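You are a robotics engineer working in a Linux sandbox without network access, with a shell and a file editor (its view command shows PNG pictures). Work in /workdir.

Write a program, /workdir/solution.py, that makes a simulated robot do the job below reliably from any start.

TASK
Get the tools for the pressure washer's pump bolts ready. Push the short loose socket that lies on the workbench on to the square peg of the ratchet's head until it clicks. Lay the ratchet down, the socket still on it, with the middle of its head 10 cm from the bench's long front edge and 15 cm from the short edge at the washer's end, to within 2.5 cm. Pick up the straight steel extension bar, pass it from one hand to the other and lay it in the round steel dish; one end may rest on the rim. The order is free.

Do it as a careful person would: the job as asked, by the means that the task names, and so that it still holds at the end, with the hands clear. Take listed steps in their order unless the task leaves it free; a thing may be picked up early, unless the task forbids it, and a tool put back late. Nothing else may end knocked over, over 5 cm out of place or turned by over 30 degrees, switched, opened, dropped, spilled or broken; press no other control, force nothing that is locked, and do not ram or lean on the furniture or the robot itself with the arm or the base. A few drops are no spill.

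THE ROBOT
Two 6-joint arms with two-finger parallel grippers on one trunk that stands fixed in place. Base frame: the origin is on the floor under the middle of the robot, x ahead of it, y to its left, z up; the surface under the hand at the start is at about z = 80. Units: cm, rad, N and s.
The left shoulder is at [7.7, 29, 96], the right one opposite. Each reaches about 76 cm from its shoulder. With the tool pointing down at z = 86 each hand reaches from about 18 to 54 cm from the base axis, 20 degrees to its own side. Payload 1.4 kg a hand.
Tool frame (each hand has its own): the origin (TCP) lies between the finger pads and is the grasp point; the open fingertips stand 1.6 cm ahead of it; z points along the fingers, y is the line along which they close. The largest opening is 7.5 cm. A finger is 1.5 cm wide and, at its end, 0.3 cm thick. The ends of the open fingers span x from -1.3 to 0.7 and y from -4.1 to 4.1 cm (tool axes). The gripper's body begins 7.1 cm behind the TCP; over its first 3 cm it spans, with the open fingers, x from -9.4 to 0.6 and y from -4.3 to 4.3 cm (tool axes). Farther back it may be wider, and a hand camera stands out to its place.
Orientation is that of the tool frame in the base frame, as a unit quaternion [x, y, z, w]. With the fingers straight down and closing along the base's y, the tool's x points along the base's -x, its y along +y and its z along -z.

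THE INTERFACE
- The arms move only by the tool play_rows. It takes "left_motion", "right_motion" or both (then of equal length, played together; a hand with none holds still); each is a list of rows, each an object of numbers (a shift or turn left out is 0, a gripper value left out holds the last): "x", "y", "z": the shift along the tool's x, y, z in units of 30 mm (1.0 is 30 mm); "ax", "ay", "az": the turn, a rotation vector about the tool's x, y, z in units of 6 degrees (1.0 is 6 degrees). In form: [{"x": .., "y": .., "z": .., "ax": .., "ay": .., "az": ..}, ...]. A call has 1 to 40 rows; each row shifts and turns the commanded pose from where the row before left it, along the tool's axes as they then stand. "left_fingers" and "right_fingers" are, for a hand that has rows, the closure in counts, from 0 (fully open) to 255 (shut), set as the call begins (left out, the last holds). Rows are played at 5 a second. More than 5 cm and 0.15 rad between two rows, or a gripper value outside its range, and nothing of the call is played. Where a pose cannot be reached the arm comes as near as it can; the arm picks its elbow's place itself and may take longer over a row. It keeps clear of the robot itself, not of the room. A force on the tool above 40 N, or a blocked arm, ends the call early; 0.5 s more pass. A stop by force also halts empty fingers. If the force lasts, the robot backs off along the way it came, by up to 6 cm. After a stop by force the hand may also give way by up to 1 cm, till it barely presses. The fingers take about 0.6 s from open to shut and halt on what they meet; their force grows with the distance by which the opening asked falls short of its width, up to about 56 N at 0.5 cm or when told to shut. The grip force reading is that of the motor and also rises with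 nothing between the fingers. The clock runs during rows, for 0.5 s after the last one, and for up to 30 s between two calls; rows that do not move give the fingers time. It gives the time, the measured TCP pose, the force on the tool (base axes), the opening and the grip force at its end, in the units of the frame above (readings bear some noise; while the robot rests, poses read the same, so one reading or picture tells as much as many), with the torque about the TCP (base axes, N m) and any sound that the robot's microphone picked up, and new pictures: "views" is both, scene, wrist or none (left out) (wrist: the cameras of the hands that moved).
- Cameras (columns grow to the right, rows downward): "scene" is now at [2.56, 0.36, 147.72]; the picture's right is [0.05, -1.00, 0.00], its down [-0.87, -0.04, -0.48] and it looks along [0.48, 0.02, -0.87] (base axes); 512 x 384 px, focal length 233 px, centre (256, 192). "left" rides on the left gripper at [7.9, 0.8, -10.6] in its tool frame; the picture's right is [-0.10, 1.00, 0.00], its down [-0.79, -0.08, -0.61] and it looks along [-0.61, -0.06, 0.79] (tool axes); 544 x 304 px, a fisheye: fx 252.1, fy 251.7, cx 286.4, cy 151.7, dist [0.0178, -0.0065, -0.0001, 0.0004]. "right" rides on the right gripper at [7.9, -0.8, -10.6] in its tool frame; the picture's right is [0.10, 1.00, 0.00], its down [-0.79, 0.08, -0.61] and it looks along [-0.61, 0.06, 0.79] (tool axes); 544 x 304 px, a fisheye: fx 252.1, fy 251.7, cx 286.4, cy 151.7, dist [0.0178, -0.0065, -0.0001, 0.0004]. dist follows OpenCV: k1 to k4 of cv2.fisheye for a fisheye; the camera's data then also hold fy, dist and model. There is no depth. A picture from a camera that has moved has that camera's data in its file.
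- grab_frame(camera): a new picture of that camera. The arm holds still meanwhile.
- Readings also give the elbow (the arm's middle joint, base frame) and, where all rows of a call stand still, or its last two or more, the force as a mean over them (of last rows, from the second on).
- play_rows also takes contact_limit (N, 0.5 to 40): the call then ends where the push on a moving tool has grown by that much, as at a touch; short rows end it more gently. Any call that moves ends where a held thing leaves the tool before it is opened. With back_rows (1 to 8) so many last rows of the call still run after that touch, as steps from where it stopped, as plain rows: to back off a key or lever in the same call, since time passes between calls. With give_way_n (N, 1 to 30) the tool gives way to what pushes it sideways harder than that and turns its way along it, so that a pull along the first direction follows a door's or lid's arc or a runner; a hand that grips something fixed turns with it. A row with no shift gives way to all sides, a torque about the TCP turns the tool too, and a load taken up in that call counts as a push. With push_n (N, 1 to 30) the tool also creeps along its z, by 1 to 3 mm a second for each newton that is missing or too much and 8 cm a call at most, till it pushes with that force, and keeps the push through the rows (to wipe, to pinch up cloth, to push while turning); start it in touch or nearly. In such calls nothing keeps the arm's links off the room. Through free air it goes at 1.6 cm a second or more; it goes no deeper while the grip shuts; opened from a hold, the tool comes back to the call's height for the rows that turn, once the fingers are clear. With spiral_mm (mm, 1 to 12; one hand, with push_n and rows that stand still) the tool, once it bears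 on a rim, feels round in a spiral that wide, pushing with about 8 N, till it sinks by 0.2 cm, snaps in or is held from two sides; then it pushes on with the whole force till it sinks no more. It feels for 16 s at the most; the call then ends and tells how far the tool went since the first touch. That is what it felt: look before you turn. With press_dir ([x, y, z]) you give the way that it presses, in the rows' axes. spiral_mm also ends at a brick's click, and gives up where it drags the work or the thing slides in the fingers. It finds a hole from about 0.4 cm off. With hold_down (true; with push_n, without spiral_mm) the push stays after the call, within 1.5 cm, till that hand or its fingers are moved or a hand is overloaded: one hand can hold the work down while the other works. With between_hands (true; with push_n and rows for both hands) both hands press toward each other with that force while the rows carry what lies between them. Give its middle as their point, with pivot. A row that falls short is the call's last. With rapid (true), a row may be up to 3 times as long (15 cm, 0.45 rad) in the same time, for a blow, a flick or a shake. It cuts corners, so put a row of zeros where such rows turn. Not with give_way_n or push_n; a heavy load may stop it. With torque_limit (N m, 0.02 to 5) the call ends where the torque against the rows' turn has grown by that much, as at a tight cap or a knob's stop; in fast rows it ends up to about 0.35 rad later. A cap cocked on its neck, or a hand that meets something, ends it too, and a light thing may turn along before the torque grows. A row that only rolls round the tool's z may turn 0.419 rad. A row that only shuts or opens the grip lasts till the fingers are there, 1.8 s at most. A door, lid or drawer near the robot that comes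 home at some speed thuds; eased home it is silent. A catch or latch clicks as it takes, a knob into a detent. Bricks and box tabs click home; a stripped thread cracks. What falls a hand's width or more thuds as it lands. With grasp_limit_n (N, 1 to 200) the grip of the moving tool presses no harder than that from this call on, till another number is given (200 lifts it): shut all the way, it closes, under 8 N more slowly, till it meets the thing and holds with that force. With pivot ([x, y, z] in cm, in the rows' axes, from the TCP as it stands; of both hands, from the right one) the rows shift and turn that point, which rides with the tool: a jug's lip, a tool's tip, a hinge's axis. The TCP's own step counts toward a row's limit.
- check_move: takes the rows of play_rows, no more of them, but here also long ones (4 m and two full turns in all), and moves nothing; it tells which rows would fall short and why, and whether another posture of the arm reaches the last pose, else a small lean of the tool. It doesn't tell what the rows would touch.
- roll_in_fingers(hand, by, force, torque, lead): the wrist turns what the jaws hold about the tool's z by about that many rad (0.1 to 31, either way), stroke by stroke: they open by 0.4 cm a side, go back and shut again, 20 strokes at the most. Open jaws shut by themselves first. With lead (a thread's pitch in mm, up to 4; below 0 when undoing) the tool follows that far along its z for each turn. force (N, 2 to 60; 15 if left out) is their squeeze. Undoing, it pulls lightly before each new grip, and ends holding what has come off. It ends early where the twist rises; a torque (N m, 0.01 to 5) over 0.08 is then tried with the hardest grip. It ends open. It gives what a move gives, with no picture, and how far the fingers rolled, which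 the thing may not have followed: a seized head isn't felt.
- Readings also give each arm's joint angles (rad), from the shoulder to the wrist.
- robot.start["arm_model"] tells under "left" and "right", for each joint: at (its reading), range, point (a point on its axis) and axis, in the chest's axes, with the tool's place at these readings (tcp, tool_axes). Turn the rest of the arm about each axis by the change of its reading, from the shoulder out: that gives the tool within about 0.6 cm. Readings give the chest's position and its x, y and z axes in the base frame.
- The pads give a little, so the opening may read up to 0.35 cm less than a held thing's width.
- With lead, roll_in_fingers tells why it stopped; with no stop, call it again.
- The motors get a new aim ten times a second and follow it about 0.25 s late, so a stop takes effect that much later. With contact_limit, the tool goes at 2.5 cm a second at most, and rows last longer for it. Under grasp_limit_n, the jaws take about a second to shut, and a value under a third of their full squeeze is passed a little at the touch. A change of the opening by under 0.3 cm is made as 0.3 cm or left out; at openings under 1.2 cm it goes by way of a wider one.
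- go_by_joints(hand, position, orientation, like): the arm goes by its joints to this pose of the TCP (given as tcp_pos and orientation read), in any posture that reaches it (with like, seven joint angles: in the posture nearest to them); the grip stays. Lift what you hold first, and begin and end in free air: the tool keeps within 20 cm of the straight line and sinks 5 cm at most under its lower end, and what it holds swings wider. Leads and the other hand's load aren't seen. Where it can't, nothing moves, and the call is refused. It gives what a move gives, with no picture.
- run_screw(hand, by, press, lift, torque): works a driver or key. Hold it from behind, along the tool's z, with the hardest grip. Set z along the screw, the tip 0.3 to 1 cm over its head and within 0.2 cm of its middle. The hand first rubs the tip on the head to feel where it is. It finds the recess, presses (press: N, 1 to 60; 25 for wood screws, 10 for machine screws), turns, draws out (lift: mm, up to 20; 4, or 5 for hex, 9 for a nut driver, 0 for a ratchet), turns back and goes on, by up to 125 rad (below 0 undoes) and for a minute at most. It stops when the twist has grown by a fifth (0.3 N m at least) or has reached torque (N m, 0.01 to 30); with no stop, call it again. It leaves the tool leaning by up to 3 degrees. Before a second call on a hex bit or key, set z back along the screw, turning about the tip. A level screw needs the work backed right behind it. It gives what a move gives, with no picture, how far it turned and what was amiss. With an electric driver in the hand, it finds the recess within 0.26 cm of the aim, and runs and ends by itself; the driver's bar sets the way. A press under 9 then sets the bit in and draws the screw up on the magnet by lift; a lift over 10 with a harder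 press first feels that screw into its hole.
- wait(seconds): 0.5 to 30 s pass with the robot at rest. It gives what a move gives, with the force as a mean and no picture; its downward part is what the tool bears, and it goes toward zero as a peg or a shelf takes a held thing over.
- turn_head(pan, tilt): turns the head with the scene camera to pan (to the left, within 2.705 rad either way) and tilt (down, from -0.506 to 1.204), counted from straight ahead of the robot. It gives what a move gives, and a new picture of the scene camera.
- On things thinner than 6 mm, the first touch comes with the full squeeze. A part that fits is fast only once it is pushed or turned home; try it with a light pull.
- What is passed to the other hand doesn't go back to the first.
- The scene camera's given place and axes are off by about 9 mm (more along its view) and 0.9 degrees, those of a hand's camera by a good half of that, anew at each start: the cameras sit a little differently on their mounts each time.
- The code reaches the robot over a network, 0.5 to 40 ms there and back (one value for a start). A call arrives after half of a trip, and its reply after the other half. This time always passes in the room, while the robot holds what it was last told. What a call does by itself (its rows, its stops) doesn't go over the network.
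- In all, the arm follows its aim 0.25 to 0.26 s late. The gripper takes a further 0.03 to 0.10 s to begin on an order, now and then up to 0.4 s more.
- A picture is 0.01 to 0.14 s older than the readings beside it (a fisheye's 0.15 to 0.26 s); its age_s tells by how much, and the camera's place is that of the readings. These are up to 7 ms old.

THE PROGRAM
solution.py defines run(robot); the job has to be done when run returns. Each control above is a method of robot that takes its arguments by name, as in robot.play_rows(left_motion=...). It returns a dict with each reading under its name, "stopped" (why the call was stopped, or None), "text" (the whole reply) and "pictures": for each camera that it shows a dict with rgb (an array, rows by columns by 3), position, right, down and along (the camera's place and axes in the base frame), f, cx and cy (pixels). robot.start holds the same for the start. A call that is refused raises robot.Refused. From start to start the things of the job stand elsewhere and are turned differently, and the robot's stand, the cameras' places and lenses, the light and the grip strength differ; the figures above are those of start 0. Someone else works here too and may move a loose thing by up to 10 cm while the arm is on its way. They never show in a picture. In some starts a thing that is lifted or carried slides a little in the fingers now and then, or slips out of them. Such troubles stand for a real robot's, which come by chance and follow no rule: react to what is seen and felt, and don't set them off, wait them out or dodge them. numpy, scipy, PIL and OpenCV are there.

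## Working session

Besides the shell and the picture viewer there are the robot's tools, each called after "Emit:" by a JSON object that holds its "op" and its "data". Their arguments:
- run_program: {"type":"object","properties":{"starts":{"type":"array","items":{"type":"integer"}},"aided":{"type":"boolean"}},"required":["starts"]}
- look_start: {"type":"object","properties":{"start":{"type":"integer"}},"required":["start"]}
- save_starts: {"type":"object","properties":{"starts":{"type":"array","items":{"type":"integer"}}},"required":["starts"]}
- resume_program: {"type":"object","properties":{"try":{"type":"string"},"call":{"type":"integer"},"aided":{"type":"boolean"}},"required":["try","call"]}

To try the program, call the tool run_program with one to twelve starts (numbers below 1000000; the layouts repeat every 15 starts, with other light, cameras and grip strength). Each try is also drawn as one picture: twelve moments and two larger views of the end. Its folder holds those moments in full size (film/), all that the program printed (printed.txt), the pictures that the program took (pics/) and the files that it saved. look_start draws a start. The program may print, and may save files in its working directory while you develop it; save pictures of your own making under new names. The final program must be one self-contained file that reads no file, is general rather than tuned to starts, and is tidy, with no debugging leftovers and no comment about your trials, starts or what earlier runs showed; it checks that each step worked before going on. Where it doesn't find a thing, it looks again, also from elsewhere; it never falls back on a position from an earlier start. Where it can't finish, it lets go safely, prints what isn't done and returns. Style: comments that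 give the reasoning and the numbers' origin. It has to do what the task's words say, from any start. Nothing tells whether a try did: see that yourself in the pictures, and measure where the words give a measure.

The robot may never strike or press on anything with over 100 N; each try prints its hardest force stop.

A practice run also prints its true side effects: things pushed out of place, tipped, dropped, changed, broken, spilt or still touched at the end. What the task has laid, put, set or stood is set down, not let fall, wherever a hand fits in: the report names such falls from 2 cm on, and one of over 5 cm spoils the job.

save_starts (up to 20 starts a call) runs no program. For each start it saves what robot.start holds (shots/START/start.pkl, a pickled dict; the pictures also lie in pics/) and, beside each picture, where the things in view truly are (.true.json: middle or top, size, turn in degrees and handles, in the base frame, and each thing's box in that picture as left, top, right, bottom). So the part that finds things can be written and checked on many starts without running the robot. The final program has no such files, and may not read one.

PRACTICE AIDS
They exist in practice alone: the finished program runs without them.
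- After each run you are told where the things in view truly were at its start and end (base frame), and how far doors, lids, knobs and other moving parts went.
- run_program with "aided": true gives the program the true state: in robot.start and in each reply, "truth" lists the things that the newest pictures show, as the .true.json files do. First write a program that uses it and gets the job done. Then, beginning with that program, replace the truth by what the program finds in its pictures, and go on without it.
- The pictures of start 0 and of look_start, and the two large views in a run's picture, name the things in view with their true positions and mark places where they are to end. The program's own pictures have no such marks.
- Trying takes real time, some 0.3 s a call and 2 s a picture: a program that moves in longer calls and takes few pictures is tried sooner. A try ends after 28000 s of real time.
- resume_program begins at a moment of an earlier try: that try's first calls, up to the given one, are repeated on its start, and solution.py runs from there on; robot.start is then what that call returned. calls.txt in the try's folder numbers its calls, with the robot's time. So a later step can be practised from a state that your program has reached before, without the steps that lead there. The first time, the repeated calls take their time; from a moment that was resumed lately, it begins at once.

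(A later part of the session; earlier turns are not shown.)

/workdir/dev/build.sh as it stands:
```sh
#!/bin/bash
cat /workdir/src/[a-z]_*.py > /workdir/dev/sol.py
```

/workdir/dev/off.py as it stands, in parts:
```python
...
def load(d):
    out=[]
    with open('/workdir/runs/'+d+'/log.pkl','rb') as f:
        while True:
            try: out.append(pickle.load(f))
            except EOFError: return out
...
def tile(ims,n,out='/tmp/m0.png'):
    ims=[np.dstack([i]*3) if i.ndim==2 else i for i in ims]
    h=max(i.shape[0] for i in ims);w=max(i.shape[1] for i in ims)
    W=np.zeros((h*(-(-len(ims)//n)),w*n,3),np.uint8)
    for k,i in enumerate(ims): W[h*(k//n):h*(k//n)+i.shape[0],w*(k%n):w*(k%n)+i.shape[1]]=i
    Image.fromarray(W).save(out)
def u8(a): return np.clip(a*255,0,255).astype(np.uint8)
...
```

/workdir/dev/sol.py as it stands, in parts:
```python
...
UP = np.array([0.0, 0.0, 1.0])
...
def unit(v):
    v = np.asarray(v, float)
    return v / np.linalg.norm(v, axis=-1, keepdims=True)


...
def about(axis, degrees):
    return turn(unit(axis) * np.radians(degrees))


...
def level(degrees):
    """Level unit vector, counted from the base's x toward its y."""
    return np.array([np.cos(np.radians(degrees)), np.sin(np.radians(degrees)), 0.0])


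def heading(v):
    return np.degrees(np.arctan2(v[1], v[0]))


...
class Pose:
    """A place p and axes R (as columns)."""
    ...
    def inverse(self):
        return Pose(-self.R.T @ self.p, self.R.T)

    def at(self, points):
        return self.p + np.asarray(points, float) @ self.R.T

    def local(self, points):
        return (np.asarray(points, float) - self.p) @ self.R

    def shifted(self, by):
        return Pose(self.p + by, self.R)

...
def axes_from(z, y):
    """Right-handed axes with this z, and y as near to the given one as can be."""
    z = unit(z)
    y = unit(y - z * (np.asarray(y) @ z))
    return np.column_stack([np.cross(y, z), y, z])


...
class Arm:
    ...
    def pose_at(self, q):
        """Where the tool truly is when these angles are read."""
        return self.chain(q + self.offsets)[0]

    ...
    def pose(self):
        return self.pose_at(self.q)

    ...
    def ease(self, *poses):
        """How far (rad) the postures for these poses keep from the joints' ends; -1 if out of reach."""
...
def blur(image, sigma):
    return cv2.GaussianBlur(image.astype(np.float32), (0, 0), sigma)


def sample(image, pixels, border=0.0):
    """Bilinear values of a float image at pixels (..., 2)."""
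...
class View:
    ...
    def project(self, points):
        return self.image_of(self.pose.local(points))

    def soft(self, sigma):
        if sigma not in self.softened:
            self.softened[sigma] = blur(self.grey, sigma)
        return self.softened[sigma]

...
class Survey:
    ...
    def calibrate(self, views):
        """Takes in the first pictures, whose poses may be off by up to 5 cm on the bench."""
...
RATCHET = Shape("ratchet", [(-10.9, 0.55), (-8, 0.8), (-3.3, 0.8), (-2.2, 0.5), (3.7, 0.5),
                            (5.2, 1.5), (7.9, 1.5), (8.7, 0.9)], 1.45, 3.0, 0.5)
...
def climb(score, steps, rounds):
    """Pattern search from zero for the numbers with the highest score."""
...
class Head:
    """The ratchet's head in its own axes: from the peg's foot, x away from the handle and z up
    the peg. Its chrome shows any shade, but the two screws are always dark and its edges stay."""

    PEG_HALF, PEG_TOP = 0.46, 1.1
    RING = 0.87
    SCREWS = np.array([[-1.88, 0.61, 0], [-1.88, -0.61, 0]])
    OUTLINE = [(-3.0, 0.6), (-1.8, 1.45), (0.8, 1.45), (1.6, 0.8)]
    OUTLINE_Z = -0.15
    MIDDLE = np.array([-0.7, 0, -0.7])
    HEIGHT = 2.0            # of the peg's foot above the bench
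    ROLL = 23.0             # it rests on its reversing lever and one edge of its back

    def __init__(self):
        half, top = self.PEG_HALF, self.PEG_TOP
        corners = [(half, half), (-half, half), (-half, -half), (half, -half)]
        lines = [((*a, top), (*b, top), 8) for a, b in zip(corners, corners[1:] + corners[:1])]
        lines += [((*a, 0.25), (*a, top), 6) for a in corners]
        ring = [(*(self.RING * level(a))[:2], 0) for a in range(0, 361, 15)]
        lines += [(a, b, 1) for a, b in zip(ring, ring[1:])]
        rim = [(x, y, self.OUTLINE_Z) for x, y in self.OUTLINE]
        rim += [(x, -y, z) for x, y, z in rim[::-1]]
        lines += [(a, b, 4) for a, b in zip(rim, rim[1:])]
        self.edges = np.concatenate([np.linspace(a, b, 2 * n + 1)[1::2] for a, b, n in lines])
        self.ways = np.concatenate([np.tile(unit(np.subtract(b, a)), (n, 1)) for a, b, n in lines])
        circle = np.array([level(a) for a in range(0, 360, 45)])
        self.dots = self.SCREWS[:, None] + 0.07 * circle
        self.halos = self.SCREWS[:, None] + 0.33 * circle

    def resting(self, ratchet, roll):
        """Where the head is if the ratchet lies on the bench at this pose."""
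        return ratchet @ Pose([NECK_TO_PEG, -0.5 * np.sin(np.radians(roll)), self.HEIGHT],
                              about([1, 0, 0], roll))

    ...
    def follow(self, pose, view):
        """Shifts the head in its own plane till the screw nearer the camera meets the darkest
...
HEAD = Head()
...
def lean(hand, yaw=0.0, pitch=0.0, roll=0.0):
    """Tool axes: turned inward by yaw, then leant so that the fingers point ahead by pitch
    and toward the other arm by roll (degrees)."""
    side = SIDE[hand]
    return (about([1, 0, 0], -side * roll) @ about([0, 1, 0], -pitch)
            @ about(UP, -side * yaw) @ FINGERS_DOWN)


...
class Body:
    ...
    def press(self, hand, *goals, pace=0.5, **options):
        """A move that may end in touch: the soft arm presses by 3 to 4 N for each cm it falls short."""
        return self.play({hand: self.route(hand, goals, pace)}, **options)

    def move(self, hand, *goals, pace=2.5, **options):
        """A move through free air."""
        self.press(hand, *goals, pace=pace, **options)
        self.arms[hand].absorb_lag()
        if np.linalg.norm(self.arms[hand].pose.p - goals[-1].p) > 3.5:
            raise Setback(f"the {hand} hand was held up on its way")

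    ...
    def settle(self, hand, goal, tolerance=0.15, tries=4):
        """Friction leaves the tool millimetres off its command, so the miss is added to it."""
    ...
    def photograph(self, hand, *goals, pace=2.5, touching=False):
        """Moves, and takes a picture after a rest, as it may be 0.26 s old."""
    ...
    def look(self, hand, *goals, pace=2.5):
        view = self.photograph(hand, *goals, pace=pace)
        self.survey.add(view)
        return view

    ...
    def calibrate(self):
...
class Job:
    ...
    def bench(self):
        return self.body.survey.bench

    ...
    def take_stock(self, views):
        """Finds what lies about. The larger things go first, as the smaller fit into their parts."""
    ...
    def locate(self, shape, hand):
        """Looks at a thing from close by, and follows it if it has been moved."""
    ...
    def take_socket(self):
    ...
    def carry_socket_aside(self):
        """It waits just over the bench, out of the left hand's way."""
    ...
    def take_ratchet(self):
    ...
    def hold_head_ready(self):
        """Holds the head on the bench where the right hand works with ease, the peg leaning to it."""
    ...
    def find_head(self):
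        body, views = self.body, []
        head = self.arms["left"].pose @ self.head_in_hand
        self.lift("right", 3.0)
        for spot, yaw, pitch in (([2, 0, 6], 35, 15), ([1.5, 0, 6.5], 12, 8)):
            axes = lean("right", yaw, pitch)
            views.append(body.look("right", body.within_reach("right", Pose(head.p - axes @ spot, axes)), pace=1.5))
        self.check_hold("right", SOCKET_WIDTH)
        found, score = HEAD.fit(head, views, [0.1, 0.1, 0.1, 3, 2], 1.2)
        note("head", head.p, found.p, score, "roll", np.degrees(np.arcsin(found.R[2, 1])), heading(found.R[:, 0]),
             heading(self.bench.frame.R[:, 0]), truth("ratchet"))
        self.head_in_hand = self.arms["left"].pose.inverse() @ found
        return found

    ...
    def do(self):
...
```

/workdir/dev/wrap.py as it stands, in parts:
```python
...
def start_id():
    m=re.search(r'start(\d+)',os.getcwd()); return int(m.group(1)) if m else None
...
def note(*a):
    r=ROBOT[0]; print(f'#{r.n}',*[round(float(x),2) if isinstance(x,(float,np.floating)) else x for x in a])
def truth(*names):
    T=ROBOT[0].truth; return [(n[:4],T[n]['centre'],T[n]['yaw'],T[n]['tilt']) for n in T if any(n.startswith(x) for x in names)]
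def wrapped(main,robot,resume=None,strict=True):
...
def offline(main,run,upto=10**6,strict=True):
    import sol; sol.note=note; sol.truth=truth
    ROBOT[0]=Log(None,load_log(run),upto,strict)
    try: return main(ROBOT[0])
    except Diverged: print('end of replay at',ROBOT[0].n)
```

```bash
cd /workdir && cat $(ls -d runs/* | tail -1)/dev.txt
```

```text
#16 stock dish [ 54.02 -16.94  80.  ] 0.0 0.66
#16 stock ratchet [51.32  7.74 80.  ] -90.5 0.69
#16 stock extension bar [ 37.47 -18.82  80.  ] -4.13 0.6
#16 stock socket [40.   0.2 80. ] 0.0 0.83
#17 locate socket [40.06  0.26 80.  ] 0.0 0.87 [('sock', [40.0, 0.0, 81.3], -90.0, 0)]
#18 grasp socket shift [0.08 0.   0.  ] 0.8 [('sock', [40.0, 0.0, 81.3], -90.0, 0)]
#22 grasped 0.08 1.87 [-0.03  0.05 -0.19] [('sock', [40.0, 0.2, 81.4], -90.0, 0)]
#23 socket in hand [-0.1   0.02  2.18] [-0. -0. -1.] 0.69 [-0. -0. -1.] [-0.01  0.12 -0.05]
#27 locate ratchet [51.32  7.64 80.  ] -89.88 0.75 [('ratc', [51.2, 8.6, 81.6], -90.0, 23)]
#28 grasp ratchet shift [-1.33  0.07  0.  ] 0.59 [('ratc', [51.2, 8.6, 81.6], -90.0, 23)]
#32 grasped 0.12 1.15 [ 0.13 -0.    0.2 ] [('ratc', [51.3, 8.7, 81.6], -90.0, 17)]
#40 set down left [ 1.3  -0.84 -0.06] [-0.6  1.9  7.7]
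#40 work place [39.5  -3.22 82.  ] [40.81 -4.07 82.36] [('ratc', [39.5, 4.1, 81.6], -78.0, 13)]
#44 head [40.81 -4.07 82.36] [40.85 -3.69 82.2 ] 1.39 roll 9.29 -80.94 0.0 [('ratc', [39.5, 4.0, 81.6], -78.0, 13)]
#47 landed -0.08 [41.21 -3.44 83.29]
#47 slide [0.   0.25 0.  ] foot [-0.28  0.5   1.1 ] dark 0.85 slid [-0.01 -0.   -0.  ] 0.66 F [-0.9 -0.1  4. ] [41.0, -3.7, 84.6]
#48 slide [ 0.24 -0.19  0.  ] foot [-0.28  0.49  1.12] dark 0.82 slid [-0.01  0.   -0.  ] 0.66 F [3.9 3.2 5. ] [41.0, -3.7, 84.6]
#49 slide [ 0.37 -0.4   0.  ] foot [-0.26  0.46  1.18] dark 0.84 slid [-0.01  0.   -0.  ] 0.66 F [4.1 3.3 1.8] [41.0, -3.7, 84.6]
#50 slide [ 0.49 -0.62  0.  ] foot [-0.29  0.51  1.08] dark 0.81 slid [-0.01 -0.    0.  ] 0.66 F [4.1 3.7 3.8] [41.0, -3.7, 84.6]
#51 slide [ 0.61 -0.84  0.  ] foot [-0.3   0.53  1.04] dark 0.83 slid [-0.01 -0.   -0.  ] 0.65 F [4.9 4.7 4.8] [41.0, -3.7, 84.6]
#52 slide [ 0.74 -1.06  0.  ] foot [-0.26  0.47  1.08] dark 0.81 slid [-0.01  0.    0.  ] 0.67 F [3.5 3.3 3.9] [40.9, -3.7, 84.6]
#53 slide [ 0.86 -1.27  0.  ] foot [-0.2   0.32  1.09] dark 0.73 slid [-0.01 -0.   -0.  ] 0.67 F [4.5 2.8 3.9] [40.8, -3.8, 84.6]
#54 slide [ 0.99 -1.49  0.  ] foot [-0.06 -0.    1.03] dark 0.81 slid [-0.01 -0.   -0.  ] 0.7 F [4.2 2.8 4.6] [40.6, -4.0, 84.4]
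#55 slide [ 1.19 -1.64  0.  ] foot [-0.08  0.02  0.98] dark 0.8 slid [-0.01 -0.   -0.  ] 0.69 F [4.  4.  3.3] [40.6, -4.0, 84.4]
#56 slide [ 1.38 -1.8   0.  ] foot [-0.07  0.01  1.  ] dark 0.71 slid [-0.01 -0.    0.  ] 0.69 F [3.9 3.2 3.4] [40.6, -4.0, 84.4]
#57 slide [ 1.57 -1.97  0.  ] foot [-0.07  0.01  1.  ] dark 0.76 slid [-0.01  0.   -0.  ] 0.7 F [4.5 4.6 3.6] [40.5, -4.0, 84.4]
#58 slide [ 1.77 -2.12  0.  ] foot [-0.07  0.01  1.01] dark 0.76 slid [-0.01  0.   -0.  ] 0.7 F [3.9 5.2 2.7] [40.5, -4.1, 84.4]
#62 landed -0.06 [40.77 -3.88 83.17]
#62 slide [ 0.05 -0.3  -0.48] foot [ 0.03 -0.03  1.1 ] dark 0.78 slid [-0.01  0.   -0.  ] 0.69 F [1.8 2.8 6. ] [40.6, -4.1, 84.5]
#63 slide [-0.05  0.19 -0.48] foot [ 0.02 -0.05  1.11] dark 0.74 slid [-0.01 -0.01  0.  ] 0.71 F [-6.  -3.7  3.6] [40.6, -4.1, 84.5]
#64 slide [-0.09  0.43 -0.48] foot [ 0.01 -0.03  1.1 ] dark 0.75 slid [-0.01 -0.    0.  ] 0.69 F [-7.1 -3.3  4. ] [40.6, -4.1, 84.5]
#65 slide [-0.13  0.68 -0.48] foot [ 0.03 -0.07  1.13] dark 0.76 slid [-0.01 -0.   -0.  ] 0.7 F [-6.1 -3.5  3.7] [40.6, -4.1, 84.6]
#66 slide [-0.17  0.93 -0.48] foot [ 0.02 -0.03  1.12] dark 0.76 slid [-0.01 -0.01 -0.  ] 0.68 F [-6.2 -4.5  4.3] [40.7, -4.1, 84.6]
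#67 slide [-0.22  1.17 -0.48] foot [ 0.01 -0.04  1.12] dark 0.83 slid [-0.01 -0.   -0.  ] 0.72 F [-6.6 -3.5  3.3] [40.7, -4.1, 84.6]
#68 slide [-0.25  1.42 -0.48] foot [ 0.01 -0.01  1.16] dark 0.77 slid [-0.01  0.    0.  ] 0.7 F [-6.8 -4.2  4.3] [40.7, -4.1, 84.6]
#69 slide [-0.29  1.67 -0.48] foot [-0.07  0.17  1.06] dark 0.92 slid [0. 0. 0.] 0.69 F [-7.8 -3.6  3.9] [40.9, -3.9, 84.5]
#70 slide [-0.07  1.79 -0.48] foot [-0.06  0.18  1.06] dark 0.85 slid [-0.   -0.01 -0.  ] 0.67 F [-5.7 -2.3  3.5] [40.9, -3.9, 84.5]
#71 slide [ 0.16  1.89 -0.48] foot [-0.07  0.19  1.05] dark 0.79 slid [-0.01 -0.   -0.  ] 0.67 F [-3.1 -0.4  4.8] [41.0, -4.0, 84.5]
#72 slide [ 0.4   1.94 -0.48] foot [-0.06  0.19  1.04] dark 0.85 slid [-0.01  0.   -0.  ] 0.66 F [-3.8  0.5  4.1] [41.0, -4.0, 84.5]
#73 slide [ 0.65  1.96 -0.48] foot [-0.08  0.25  1.  ] dark 0.87 slid [-0.01  0.   -0.  ] 0.65 F [-1.2  2.6  5.7] [41.0, -4.0, 84.5]
#79 landed 0.02 [41.43 -3.76 83.3 ]
#79 slide [-0.2   0.18  0.21] foot [0.06 0.58 1.1 ] dark 0.84 slid [-0.01 -0.   -0.  ] 0.67 F [-0.2 -0.9  2.8] [41.3, -4.1, 84.6]
#80 slide [-0.24 -0.32  0.21] foot [0.05 0.55 1.17] dark 0.86 slid [0. 0. 0.] 0.65 F [3.4 2.3 4. ] [41.3, -4.1, 84.6]
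#81 slide [-0.26 -0.57  0.21] foot [0.05 0.54 1.15] dark 0.84 slid [0. 0. 0.] 0.66 F [4.7 2.1 4.4] [41.3, -4.1, 84.6]
#82 slide [-0.28 -0.82  0.21] foot [0.04 0.53 1.15] dark 0.83 slid [-0.01 -0.    0.  ] 0.65 F [4.3 2.8 4.7] [41.2, -4.1, 84.6]
#83 slide [-0.3  -1.06  0.21] foot [0.05 0.51 1.16] dark 0.79 slid [0. 0. 0.] 0.67 F [4.8 2.5 5. ] [41.2, -4.1, 84.6]
#84 slide [-0.32 -1.31  0.21] foot [-0.05  0.14  1.15] dark 0.7 slid [0. 0. 0.] 0.67 F [3.2 2.4 4. ] [40.9, -4.0, 84.5]
#85 slide [-0.28 -1.56  0.21] foot [-0.05  0.04  1.16] dark 0.72 slid [0. 0. 0.] 0.66 F [4.5 2.9 3. ] [40.8, -4.1, 84.5]
#86 slide [-0.24 -1.81  0.21] foot [-0.07 -0.05  1.08] dark 0.71 slid [-0.01 -0.01 -0.  ] 0.71 F [5.  2.  3.3] [40.7, -4.1, 84.4]
#87 slide [-0.15 -2.04  0.21] foot [-0.07 -0.05  1.08] dark 0.69 slid [-0.01  0.    0.  ] 0.68 F [4.7 2.6 4.1] [40.7, -4.1, 84.4]
#88 slide [-0.06 -2.27  0.21] foot [-0.06 -0.07  1.11] dark 0.65 slid [-0.01 -0.    0.  ] 0.68 F [4.9 2.9 3.6] [40.7, -4.1, 84.4]
#89 slide [ 0.03 -2.51  0.21] foot [-0.06 -0.04  1.08] dark 0.75 slid [-0.01  0.    0.  ] 0.68 F [5.5 3.5 3.3] [40.7, -4.1, 84.4]
#90 slide [ 0.11 -2.74  0.21] foot [-0.06 -0.04  1.07] dark 0.79 slid [-0.01 -0.    0.  ] 0.69 F [6.3 3.8 3.1] [40.7, -4.1, 84.4]
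#95 landed -0.02 [40.7  -3.6  83.15]
#95 slide [-0.14 -0.16 -0.31] foot [-0.32 -0.2   1.1 ] dark 0.67 slid [-0.01 -0.01  0.  ] 0.68 F [-0.9 -0.1  5.2] [40.5, -3.8, 84.5]
#96 slide [ 0.28  0.1  -0.31] foot [-0.34 -0.2   1.09] dark 0.75 slid [0. 0. 0.] 0.69 F [-1.3  0.8  4.5] [40.5, -3.8, 84.5]
#97 slide [ 0.5   0.23 -0.31] foot [-0.35 -0.19  1.08] dark 0.72 slid [ 0.   -0.02 -0.  ] 0.69 F [-2.4  0.3  3.9] [40.6, -3.9, 84.5]
#98 slide [ 0.72  0.35 -0.31] foot [-0.35 -0.2   1.08] dark 0.74 slid [-0.   -0.02 -0.  ] 0.7 F [-2.9  0.1  4.6] [40.6, -3.9, 84.5]
#99 slide [ 0.93  0.48 -0.31] foot [-0.36 -0.18  1.09] dark 0.72 slid [-0.01 -0.01  0.  ] 0.69 F [-2.2  0.8  4.5] [40.6, -3.9, 84.5]
#100 slide [ 1.15  0.59 -0.31] foot [-0.35 -0.18  1.08] dark 0.75 slid [-0.01 -0.01  0.  ] 0.7 F [-4.2 -0.4  2.8] [40.6, -3.9, 84.5]
#101 slide [ 1.38  0.71 -0.31] foot [-0.32 -0.2   1.16] dark 0.77 slid [-0.01 -0.01  0.  ] 0.69 F [-2.2  1.3  3. ] [40.6, -3.9, 84.5]
#102 slide [ 1.59  0.84 -0.31] foot [-0.28 -0.2   1.15] dark 0.78 slid [0. 0. 0.] 0.68 F [-3.7  1.   4.1] [40.6, -3.9, 84.5]
#103 slide [ 1.79  0.98 -0.31] foot [0.1  0.12 1.04] dark 0.76 slid [0. 0. 0.] 0.68 F [-5.4 -0.2  3.3] [41.0, -4.3, 84.6]
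#109 landed -0.0 [41.59 -4.11 83.3 ]
#109 slide [ 0.24  0.01 -0.79] foot [0.29 0.61 1.1 ] dark 0.8 slid [0. 0. 0.] 0.68 F [2.2 2.3 7.3] [41.4, -4.3, 84.7]
#110 slide [-0.05 -0.39 -0.79] foot [0.26 0.59 1.12] dark 0.85 slid [-0.01 -0.01  0.  ] 0.7 F [2.9 1.1 7.3] [41.4, -4.3, 84.6]
#111 slide [-0.19 -0.6  -0.79] foot [0.27 0.59 1.15] dark 0.87 slid [0. 0. 0.] 0.7 F [3.3 1.5 8.3] [41.4, -4.3, 84.6]
#112 slide [-0.33 -0.81 -0.79] foot [0.26 0.6  1.09] dark 0.79 slid [0. 0. 0.] 0.7 F [ 2.9 -0.2  7.2] [41.4, -4.3, 84.6]
#113 slide [-0.47 -1.02 -0.79] foot [0.24 0.61 1.07] dark 0.82 slid [-0.01 -0.01  0.  ] 0.7 F [3.9 1.5 6.7] [41.4, -4.3, 84.6]
#114 slide [-0.6  -1.23 -0.79] foot [0.26 0.55 1.16] dark 0.86 slid [-0.01 -0.01  0.  ] 0.69 F [ 4.3 -0.6  7. ] [41.4, -4.3, 84.6]
#115 slide [-0.75 -1.43 -0.79] foot [0.26 0.53 1.16] dark 0.8 slid [-0.01 -0.01 -0.  ] 0.7 F [5.4 0.2 8. ] [41.3, -4.3, 84.6]
#116 slide [-0.9  -1.63 -0.79] foot [-0.09  0.26  1.13] dark 0.75 slid [-0.01  0.   -0.  ] 0.69 F [3.7 1.1 8.8] [41.0, -4.0, 84.6]
#117 slide [-0.85 -1.88 -0.79] foot [-0.09  0.26  1.13] dark 0.76 slid [-0.01 -0.01 -0.  ] 0.7 F [3.7 0.4 7. ] [41.0, -4.0, 84.6]
#118 slide [-0.8  -2.12 -0.79] foot [-0.1   0.28  1.09] dark 0.75 slid [-0.01 -0.01 -0.  ] 0.7 F [3.5 0.9 7.9] [41.0, -4.0, 84.6]
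#119 slide [-0.74 -2.36 -0.79] foot [-0.12  0.23  1.13] dark 0.79 slid [-0.01  0.    0.  ] 0.69 F [3.9 1.  8.3] [41.0, -4.0, 84.6]
#120 slide [-0.62 -2.58 -0.79] foot [-0.31 -0.24  1.07] dark 0.75 slid [-0.01 -0.   -0.  ] 0.69 F [2.7 1.9 6.4] [40.5, -3.9, 84.4]
#126 landed -0.03 [40.41 -3.71 83.07]
#126 slide [ 0.31 -0.79 -0.54] foot [-0.42 -0.66  1.1 ] dark 0.62 slid [-0.01 -0.    0.  ] 0.7 F [1.3 2.7 6.6] [40.2, -3.9, 84.4]
#127 slide [ 0.65 -0.42 -0.54] foot [-0.43 -0.67  1.1 ] dark 0.63 slid [-0.01 -0.01  0.  ] 0.7 F [-1.3  0.5  4.9] [40.2, -3.9, 84.4]
#128 slide [ 0.82 -0.24 -0.54] foot [-0.41 -0.66  1.09] dark 0.7 slid [-0.01 -0.01  0.  ] 0.69 F [-4.2 -0.9  3.5] [40.2, -3.9, 84.4]
#129 slide [ 0.99 -0.05 -0.54] foot [-0.42 -0.63  1.06] dark 0.71 slid [-0.01 -0.01 -0.  ] 0.7 F [-6.  -1.8  3.8] [40.2, -3.9, 84.4]
#130 slide [ 1.16  0.13 -0.54] foot [-0.41 -0.66  1.11] dark 0.61 slid [-0.01 -0.01  0.  ] 0.7 F [-5.3 -0.4  4.2] [40.2, -3.9, 84.4]
#131 slide [ 1.33  0.31 -0.54] foot [-0.34 -0.5   1.04] dark 0.76 slid [-0.01 -0.01  0.  ] 0.71 F [-6.  -0.9  4.4] [40.3, -4.0, 84.4]
#132 slide [ 1.52  0.48 -0.54] foot [-0.04 -0.29  1.06] dark 0.79 slid [-0.01 -0.01  0.  ] 0.69 F [-5.4 -1.5  2.7] [40.6, -4.3, 84.5]
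#133 slide [ 1.65  0.69 -0.54] foot [ 0.1  -0.16  1.09] dark 0.77 slid [-0.01 -0.01 -0.  ] 0.71 F [-6.4 -1.5  3.7] [40.8, -4.4, 84.5]
#134 slide [ 1.48  0.88 -0.54] foot [ 0.11 -0.13  1.06] dark 0.79 slid [ 0.   -0.02 -0.  ] 0.71 F [-6.6 -1.3  3.7] [40.8, -4.4, 84.5]
Traceback (most recent call last):
  File "/workdir/dev/wrap.py", line 55, in wrapped
    main(ROBOT[0])
    ~~~~^^^^^^^^^^
  File "solution.py", line 4, in <lambda>
    def run(robot): wrapped(lambda r: Job(r).do(),robot,('021_start*'.replace('*',str(start_id())),16),True)
                                      ~~~~~~~~~^^
  File "/workdir/dev/sol.py", line 1350, in do
    self.fit_socket_on()
    ~~~~~~~~~~~~~~~~~~^^
  File "/workdir/dev/sol.py", line 1260, in fit_socket_on
    raise Setback("the socket does not go on to the peg")
sol.Setback: the socket does not go on to the peg
calls 134 real time 500 cpu 37
```

```bash
cd /workdir && cat > /tmp/a.py <<'E'
import sys; sys.path.insert(0,'/workdir/dev')
from off import *
import wrap, sol
class Stop(Exception): pass
def overlay(v,H,r=50,s=5,extra=None):
    c=v.project(H.at([-0.7,0,0.3])).round().astype(int); o=c-r
    im=cv2.resize(np.pad(v.rgb,((r,r),(r,r),(0,0)))[o[1]+r:o[1]+3*r,o[0]+r:o[0]+3*r],None,fx=s,fy=s,interpolation=cv2.INTER_CUBIC)
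    im=u8((im/255.)**0.7); raw=im.copy()
    for p in v.project(H.at(np.r_[HEAD.edges,HEAD.SCREWS])): cv2.circle(im,tuple(((p-o+0.5)*s).round().astype(int)),1,(255,0,0),-1)
    return [raw,im]
fit=HEAD.fit
def spy(pose,views,free,within):
    H,sc=fit(pose,views,free,within); print('pred heading',heading(pose.R[:,0]),np.degrees(np.arcsin(pose.R[2,:2])))
    H2,sc2=fit(pose,views,[.1,.1,.1,0,0],within); print(sc,sc2,H.p,H2.p)
    pickle.dump((pose,views),open('/tmp/hv.pkl','wb'))
    tile([x for v in views for x in overlay(v,H)+overlay(v,H2)[1:]],3); raise Stop
HEAD.fit=spy
try: wrap.offline(lambda r: Job(r).do(),'022_start44')
except Stop: pass
E
python3 /tmp/a.py | tail -3
```

```text
#40 work place [39.5  -3.22 82.  ] [40.81 -4.07 82.36] [('ratc', [39.5, 4.1, 81.6], -78.0, 13)]
pred heading -78.06934180991216 [ 2.63 14.91]
1.3935665 1.371326 [40.85 -3.69 82.2 ] [40.93 -3.68 82.25]
```

View /tmp/m0.png

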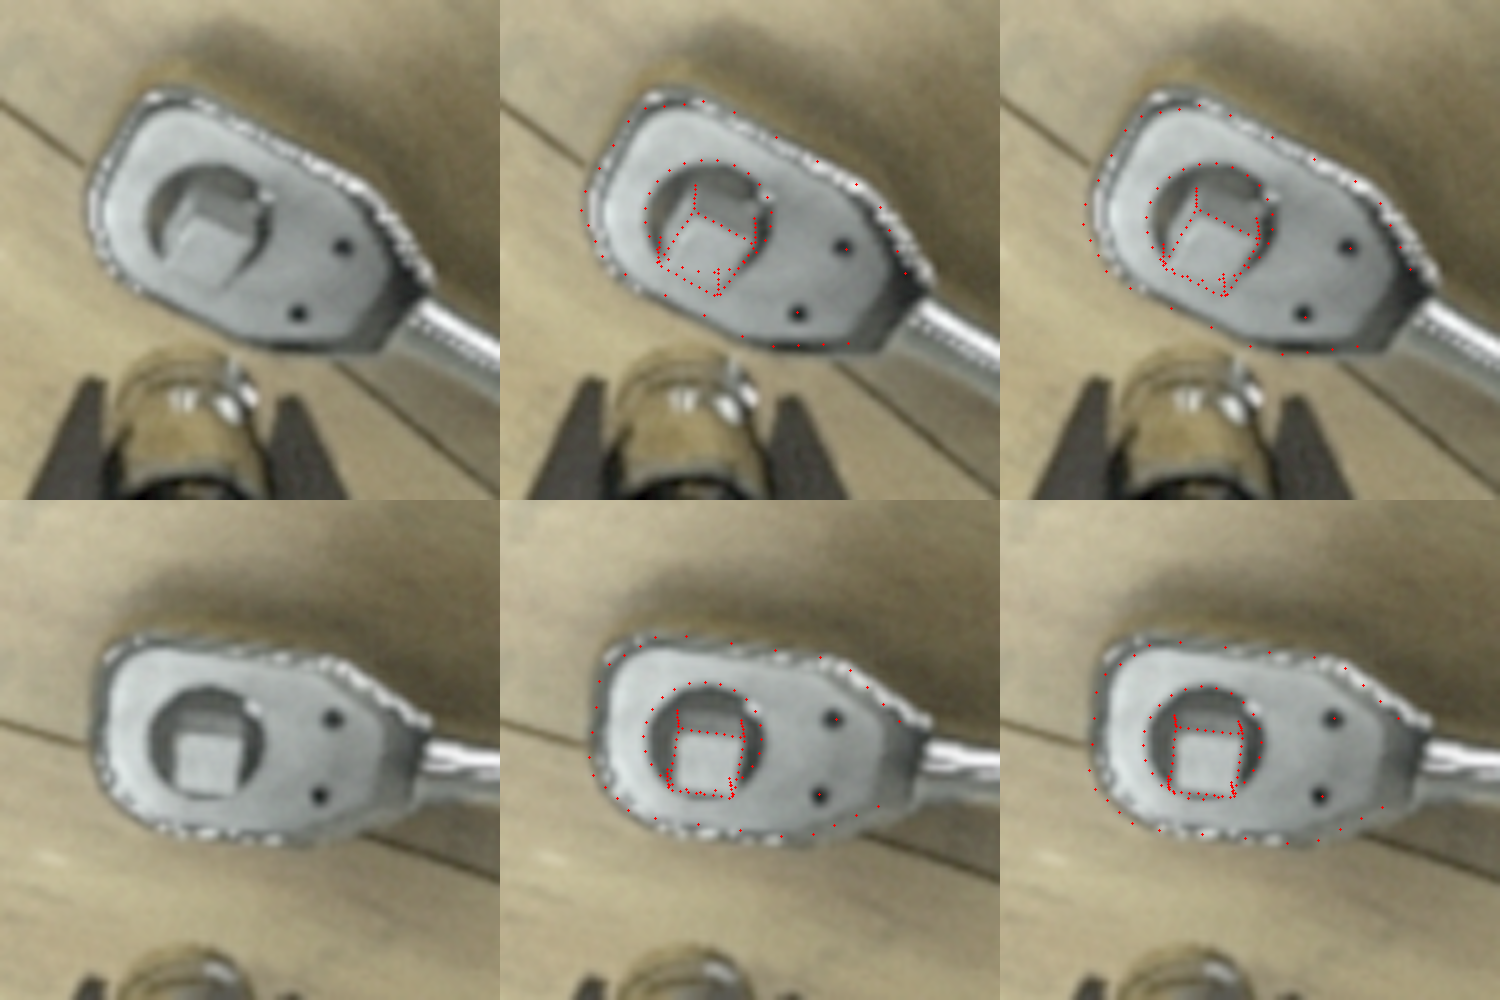

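```bash
cd /workdir && cat > solution.py <<'E'
import sys; sys.path.insert(0,'/workdir/dev')
from sol import *
from wrap import *
def main(robot):
    j=Job(robot); b=j.body; b.calibrate(); j.take_stock(b.survey.views)
    rat=j.locate(RATCHET,'left'); H=HEAD.resting(rat,23); vs=[]
    for yaw,pitch,roll,loc in [(0,0,0,(2.5,0,4.5)),(0,25,0,(2,0,4)),(45,10,10,(2.5,0,4.5)),(90,10,0,(2.5,0,4.5)),(90,10,25,(2,0,4)),(-40,10,10,(2.5,0,4.5)),(-60,15,20,(2.5,0,4.5)),(10,-15,0,(4,0,4.5)),(60,-10,-15,(4,0,4.5)),(20,10,20,(2.5,0,4.5))]:
        R=lean('left',yaw,pitch,roll); P=Pose(H.p-R@np.array(loc),R)
        if b.arms['left'].ease(P)>0.05: vs.append(b.look('left',P.shifted(2*UP),P))
    for v in vs: v.grains={}
    pickle.dump((H,vs,robot.truth['ratchet'],b.survey.bench.frame),open(f'/tmp/head_{start_id()}.pkl','wb'))
def run(robot): wrapped(main,robot,(f'021_start{start_id()}',16))
E
```

```text
(no output)
```

Emit:
{"op": "resume_program", "data": {"try": "021_start10", "call": 16, "aided": true}}

```text
start 10: the program ran to its end; ended at 98 s after 8 calls; force stops 0; side effects: none; picture: runs/023_start10/film.png
truly, at the start (base frame, cm): ratchet middle [45.2, 14.8, 81.6], turned -90.0 degrees; workbench top [73.2, -42.3, 80.0], turned -90.0 degrees; extension bar middle [36.9, -13.8, 80.7], turned -91.0 degrees; steel parts dish middle [54.0, -12.0, 82.1], turned -90.0 degrees; socket middle [40.0, 5.0, 81.3], turned -90.0 degrees; pump bolt middle [69.5, 18.8, 80.6], turned -138.0 degrees
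truly, at the end (base frame, cm): ratchet middle [45.2, 14.8, 81.6], turned -90.0 degrees; workbench top [73.2, -42.3, 80.0], turned -90.0 degrees; extension bar middle [36.9, -13.8, 80.7], turned -91.0 degrees; steel parts dish middle [54.0, -12.0, 82.1], turned -90.0 degrees; socket middle [40.0, 5.0, 81.3], turned -90.0 degrees; pump bolt middle [69.5, 18.8, 80.6], turned -138.0 degrees; right washer wheel middle [73.5, -11.3, 95.3], turned to 0.0 degrees (shut 0.0, open 360.0); pump bolt middle [78.2, 21.8, 80.6], turned 30.0 degrees; old pump inlet nut middle [86.6, 5.3, 87.6], turned to -0.0 degrees (shut 0.0, open 360.0); spanner middle [62.5, -42.0, 80.4], turned -86.0 degrees; hose coupler middle [79.3, 14.6, 116.9], turned -135.0 degrees
truly, parts that move: right washer wheel turns from 0 (shut) to 360 (open) degrees: 0 at the start, 0 to 0 on the way, 0 at the end; old pump inlet nut turns from 0 (shut) to 360 (open) degrees: -0 at the start, -0 to -0 on the way, -0 at the end; right engine lug slides from 0 (shut) to 0 (open) mm: 0 at the start, 0 to 0 on the way, 0 at the end
```

Emit:
{"op": "resume_program", "data": {"try": "021_start21", "call": 16, "aided": true}}

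```text
start 21: the program ran to its end; ended at 99 s after 8 calls; force stops 0; side effects: none; picture: runs/024_start21/film.png
truly, at the start (base frame, cm): ratchet middle [44.9, 9.5, 81.6], turned -90.0 degrees; workbench top [68.2, -42.4, 80.0], turned -90.0 degrees; extension bar middle [31.8, -13.8, 80.7], turned -91.0 degrees; steel parts dish middle [49.0, -12.0, 82.1], turned -90.0 degrees; socket middle [35.0, 5.0, 81.3], turned -90.0 degrees; pump bolt middle [64.5, 18.8, 80.6], turned -138.0 degrees; right washer wheel middle [68.5, -11.4, 95.3], turned to 0.0 degrees (shut 0.0, open 360.0)
truly, at the end (base frame, cm): ratchet middle [44.9, 9.5, 81.6], turned -90.0 degrees; workbench top [68.2, -42.4, 80.0], turned -90.0 degrees; extension bar middle [31.8, -13.8, 80.7], turned -91.0 degrees; steel parts dish middle [49.0, -12.0, 82.1], turned -90.0 degrees; socket middle [35.0, 5.0, 81.3], turned -90.0 degrees; pump bolt middle [64.5, 18.8, 80.6], turned -138.0 degrees; right washer wheel middle [68.5, -11.4, 95.3], turned to 0.0 degrees (shut 0.0, open 360.0); pump bolt middle [73.2, 21.8, 80.6], turned 30.0 degrees; right engine lug middle [80.1, -0.4, 102.5], slid to 0.0 (shut 0.0, open 0.0); spanner middle [57.5, -42.0, 80.4], turned -86.0 degrees; hose coupler middle [74.3, 14.6, 116.9], turned -135.0 degrees; dipstick middle [81.8, -6.4, 110.1], turned -124.0 degrees; old pump middle [89.3, 0.9, 93.7], turned -135.0 degrees
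truly, parts that move: right washer wheel turns from 0 (shut) to 360 (open) degrees: 0 at the start, 0 to 0 on the way, 0 at the end; old pump inlet nut turns from 0 (shut) to 360 (open) degrees: -0 at the start, -0 to -0 on the way, -0 at the end; fuel tank slides from 0 (shut) to 0 (open) mm: -0 at the start, -0 to -0 on the way, -0 at the end; right engine lug slides from 0 (shut) to 0 (open) mm: 0 at the start, 0 to 0 on the way, 0 at the end
```

```bash
cd /workdir && cat > /tmp/b.py <<'E'
import sys; sys.path.insert(0,'/workdir/dev')
from off import *
def overlay(v,H,pts,r=42,s=4):
    c=v.project(H.at([-0.7,0,0.3])).round().astype(int); o=c-r
    im=cv2.resize(np.pad(v.rgb,((r,r),(r,r),(0,0)))[o[1]+r:o[1]+3*r,o[0]+r:o[0]+3*r],None,fx=s,fy=s,interpolation=cv2.INTER_CUBIC)
    im=u8((im/255.)**0.7)
    for p in v.project(H.at(pts)): cv2.circle(im,tuple(((p-o+0.5)*s-0.5).round().astype(int)),0,(255,0,0),-1)
    return im
if __name__=='__main__':
  ims=[]
  for st in (10,21):
    H,vs,T,F=pickle.load(open(f'/tmp/head_{st}.pkl','rb'))
    H2,sc=HEAD.fit(H,vs,[.1,.1,.1,3,2]); print(len(vs),H.p,H2.p,sc,heading(H2.R[:,0])-heading(F.R[:,0]),np.degrees(np.arcsin(H2.R[2,:2])),T)
    ims+=[overlay(v,H2,np.r_[HEAD.edges,HEAD.SCREWS]) for v in vs]
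  tile(ims,5)
E
python3 /tmp/b.py
```

```text
7 [45.22  7.83 82.  ] [44.89  8.26 82.05] 1.2995952 -90.37499999999999 [-0.   22.25] {'name': 'ratchet', 'centre': [45.2, 14.8, 81.6], 'size': [19.8, 3.3, 2.9], 'yaw': -90.0, 'tilt': 23, 'foot_top_z': [79.4, 83.7]}
7 [44.6   2.66 82.  ] [44.3   3.05 82.05] 1.2891914 -90.0 [ 0.   22.62] {'name': 'ratchet', 'centre': [44.9, 9.5, 81.6], 'size': [19.8, 3.3, 2.9], 'yaw': -90.0, 'tilt': 23, 'foot_top_z': [79.4, 83.7]}
```

View /tmp/m0.png

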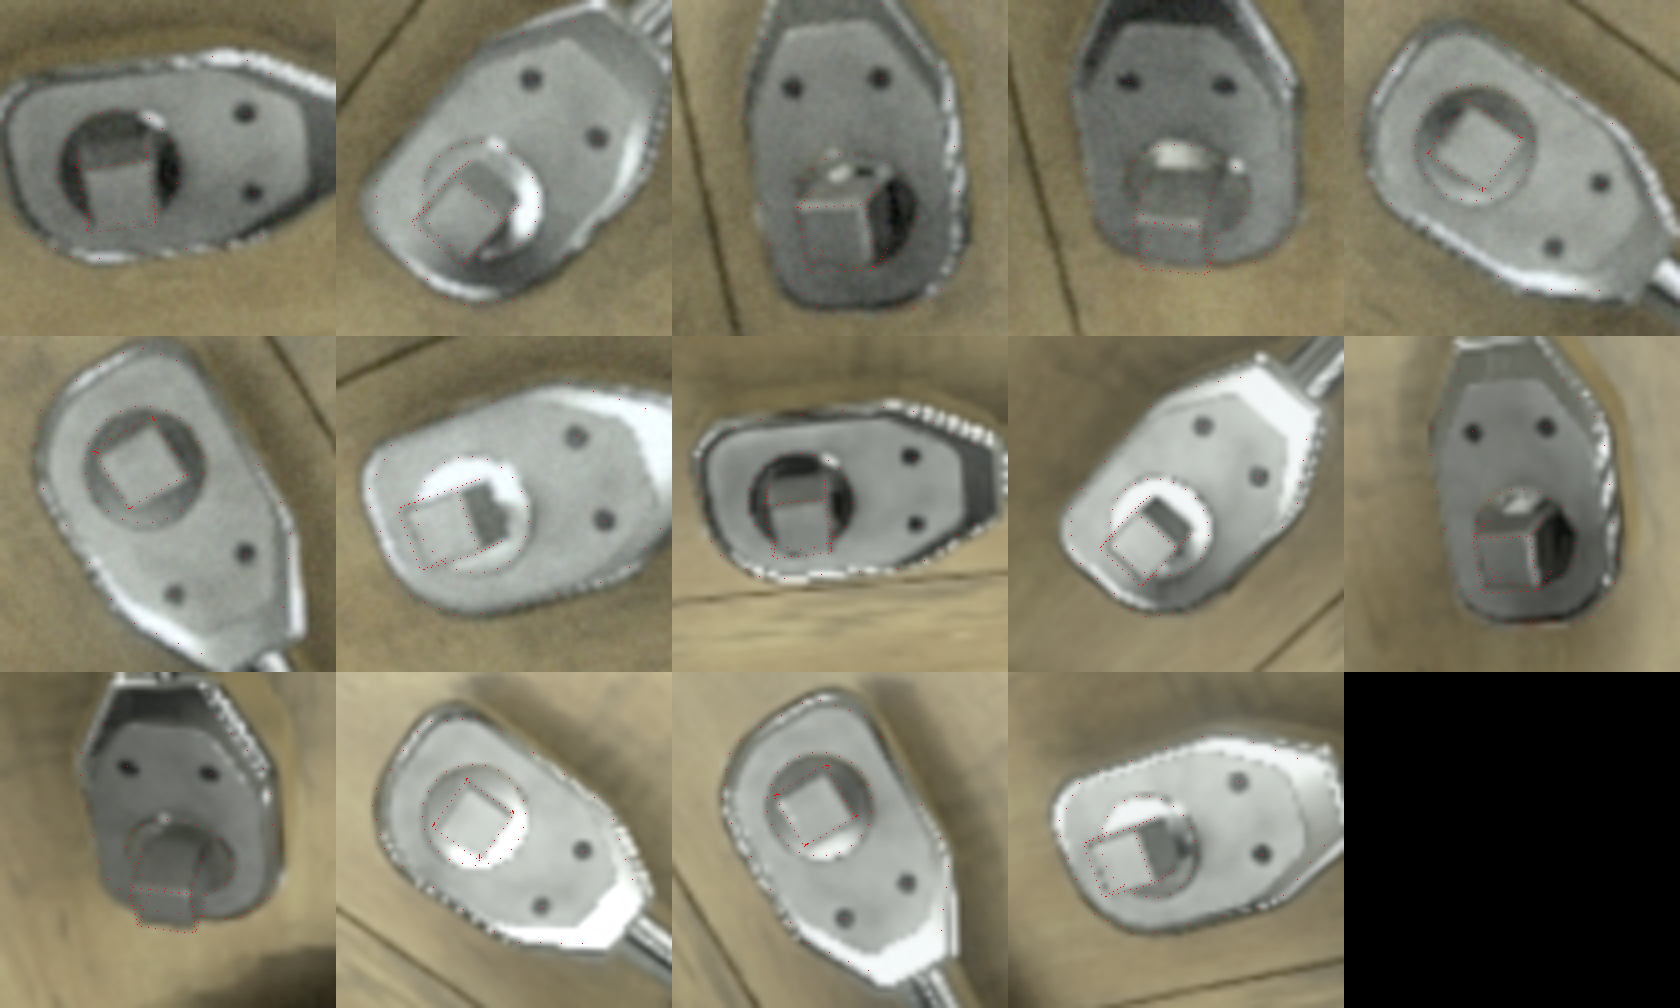

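```bash
cd /workdir && cat > /tmp/c.py <<'E'
import sys; sys.path.insert(0,'/workdir/dev'); sys.path.insert(0,'/tmp')
from off import *
from b import overlay
from scipy.optimize import least_squares
def dotpos(v,p,r=4):
    g=blur(v.grey,1.0)-blur(v.grey,3); x,y=np.round(p).astype(int); w=g[y-r:y+r+1,x-r:x+r+1]; i,j=np.unravel_index(w.argmin(),w.shape); y+=i-r; x+=j-r
    f=lambda a,b,c:(a-c)/(2*(a-2*b+c)); return np.array([x+f(*g[y,x-1:x+2]),y+f(*g[y-1:y+2,x])])
def edge(vs,H,pts,ways,sigma=0.7):
    t=0
    for v in vs:
        here=v.project(H.at(pts)); way=unit(v.project(H.at(pts+0.1*ways))-here); ac=0.8*way[:,::-1]*[1,-1]
        s=sample(v.soft(sigma),np.array([here+ac,here-ac])); t+=np.tanh(np.abs(s[0]-s[1])/0.35).mean()
    return t/len(vs)
for st in (10,21):
    H,vs,T,F=pickle.load(open(f'/tmp/head_{st}.pkl','rb'))
    H,sc=HEAD.fit(H,vs,[.1,.1,.1,3,2]); H=Pose(H.p,F.R@about(UP,-90)@about([1,0,0],23))
    D=np.array([[dotpos(v,v.project(H.at(s))) for s in HEAD.SCREWS] for v in vs])
    S=[]
    for k in (0,1):
        r=least_squares(lambda x:(np.array([v.project(H.at(x)) for v in vs])-D[:,k]).ravel(),HEAD.SCREWS[k]); S.append(r.x); print('screw',r.x.round(3),'rms px',r.fun.std().round(2))
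    # take out each view's own miss
    for v,d in zip(vs,D): v.centre=v.centre+(d-v.project(H.at(np.array(S)))).mean(0)
    c=np.array([level(a) for a in range(0,360,10)]); w=np.cross(UP,c)
    x,s=climb(lambda x:edge(vs,H,c*(0.87+x[3])+x[:3],w),[.03]*4,4); print('ring',x[:3].round(3),0.87+x[3],s)
    cs=np.array([(1,1,0),(-1,1,0),(-1,-1,0),(1,-1,0)],float); P=np.concatenate([np.linspace(a,b,10)[1:-1] for a,b in zip(cs,np.roll(cs,1,0))]); W=np.concatenate([np.tile(unit(b-a),(8,1)) for a,b in zip(cs,np.roll(cs,1,0))])
    x,s=climb(lambda x:edge(vs,H,P*(0.46+x[3])+x[:3]+1.1*UP,W),[.03]*4,4); print('peg',(x[:3]+1.1*UP).round(3),0.46+x[3],s, 'top z',H.at(x[:3]+1.1*UP))
    # outline: radial profile
    for z in (0,-0.15,-0.3):
      out=[]
      for a,b in [((0.6,1.4),(-1.6,1.4)),((0.6,-1.4),(-1.6,-1.4)),((1.6,-0.6),(1.6,0.6)),((-2.0,1.3),(-2.9,0.7)),((-2.0,-1.3),(-2.9,-0.7)),((-2.65,-.5),(-2.65,.5))]:
        a=np.r_[a,z];b=np.r_[b,z]; P2=np.linspace(a,b,10); W2=np.tile(unit(b-a),(10,1)); n=np.cross(UP,W2[0]); n*=np.sign(n@(a+b))
        ds=np.arange(-.4,.3,.02); sc=[edge(vs,H,P2+d*n,W2) for d in ds]; out.append((round(ds[np.argmax(sc)],2),round(float(max(sc)),2)))
      print(z,np.array(out).ravel())
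E
python3 /tmp/c.py
```

```text
screw [-1.87  0.61 -0.02] rms px 0.18
screw [-1.86 -0.6  -0.01] rms px 0.14
ring [-0.04  0.    0.04] 0.87 0.48298988
peg [-0.08  0.03  0.99] 0.42625 0.4572616 top z [44.52  8.33 82.98]
0 [ 0.04  0.55 -0.06  0.4  -0.02  0.57  0.04  0.69  0.    0.62  0.04  0.46]
-0.15 [0.06 0.55 0.06 0.43 0.02 0.57 0.04 0.68 0.   0.65 0.02 0.51]
-0.3 [ 0.08  0.52  0.08  0.44  0.08  0.53  0.1   0.61  0.    0.63 -0.02  0.45]
screw [-1.86  0.6  -0.03] rms px 0.2
screw [-1.85 -0.61 -0.02] rms px 0.16
ring [-0.03  0.02  0.08] 0.87 0.51828676
peg [-0.1   0.01  1.08] 0.44875000000000004 0.4595811 top z [43.88  3.14 83.04]
0 [-0.02  0.48  0.04  0.47 -0.02  0.57  0.02  0.64  0.04  0.58  0.    0.5 ]
-0.15 [ 0.04  0.49  0.06  0.47  0.02  0.6   0.04  0.67  0.02  0.56 -0.02  0.53]
-0.3 [ 0.06  0.5   0.1   0.49  0.06  0.54  0.1   0.66  0.    0.55 -0.02  0.45]
```

```bash
cd /workdir && python3 - <<'E'
p='/workdir/src/c_things.py'; s=open(p).read()
s=s.replace("PEG_HALF, PEG_TOP = 0.46, 1.1","PEG_HALF, PEG_TOP = 0.45, 1.08").replace("[[-1.88, 0.61, 0], [-1.88, -0.61, 0]]","[[-1.8, 0.605, 0], [-1.8, -0.605, 0]]")
s=s.replace("OUTLINE = [(-3.0, 0.6), (-1.8, 1.45), (0.8, 1.45), (1.6, 0.8)]","OUTLINE = [(-2.85, 0.72), (-1.75, 1.46), (0.86, 1.46), (1.68, 0.8)]")
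s=s.replace("ring = [(*(self.RING * level(a))[:2], 0) for a","ring = [(*(self.RING * level(a))[:2], 0.07) for a")
open(p,'w').write(s)
p='/workdir/src/e_job.py'; s=open(p).read()
s=s.replace('''        found, score = HEAD.fit(head, views, [0.1, 0.1, 0.1, 3, 2], 1.2)
''','''        # Pressed on the bench the ratchet lies level, and the left hand's pads set its heading.
        along = unit(np.cross(self.arms["left"].pose.R[:, 1], UP))
        prior = Pose(head.p, axes_from(np.cross(along, head.R[:, 1]), np.cross(head.R[:, 2], along)))
        found, score = HEAD.fit(prior, views, [0.1, 0.1, 0.1, 3, 0], 1.2)
        note("prior roll", np.degrees(np.arcsin(prior.R[2, 1])), heading(head.R[:, 0]))
''')
open(p,'w').write(s)
E
dev/build.sh; cat > solution.py <<'E'
import sys; sys.path.insert(0,'/workdir/dev')
from sol import *
from wrap import *
def main(robot):
    j=Job(robot); body=j.body; body.calibrate(); j.take_stock(body.survey.views); arm=j.arms['right']
    j.take_socket(); j.carry_socket_aside(); j.take_ratchet(); j.hold_head_ready(); head=j.find_head()
    inh=j.held['right'][1]; top=HEAD.PEG_TOP
    def at(head,foot,tw=0): return head@Pose(foot,about(UP,90+tw))@inh.inverse()
    first=True
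    for start,amp,depth in [((0,0.1),4,1.0),((0.25,-0.1),4,1.0),((-0.1,-0.25),7,1.0),((0.2,0.2),7,0.7)]:
        print('-----',start,amp,depth)
        body.move('right',at(head,[*start,top+1.5]),pace=1.0); hover=at(head,[*start,top+0.6]); body.move('right',hover,pace=0.6); body.settle('right',hover,0.1,2)
        v=body.photograph('right'); head,_=HEAD.follow(head,v); foot=head.local((arm.pose@inh).p); note('hover',foot)
        cmd=head.local((arm.pose_at(arm.aim)@inh).p)+np.r_[start,top-depth]-foot; ref=head
        v=body.photograph('right',at(ref,cmd),pace=0.3,touching=True)
        for step in range(10):
            s=arm.pose@inh
            if first:
                sight=head.p-v.pose.p; rise=head.local(s.p)[2]-top; head=head.shifted(sight*rise/(sight@head.R[:,2])); note('rise',rise); first=False
            head,dark=HEAD.follow(head,v); foot=head.local(s.p)
            note('cmd',cmd,'leash',ref.local((arm.pose_at(arm.aim)@inh).p)-ref.local(s.p),'foot',foot,dark,'F',arm.force,truth('socket','ratc'))
            if top-foot[2]>0.2: break
            cmd[:2]+=(0.4 if step==0 else 0.2)*unit(-foot[:2])
            v=body.photograph('right',at(ref,cmd,amp),at(ref,cmd,-amp),at(ref,cmd,amp),at(ref,cmd,-amp),at(ref,cmd),pace=4.0,touching=True)
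        body.press('right',arm.pose,pace=0.5)
def run(robot): wrapped(main,robot,(f'022_start44',44),False)
E
```

```text
(no output)
```

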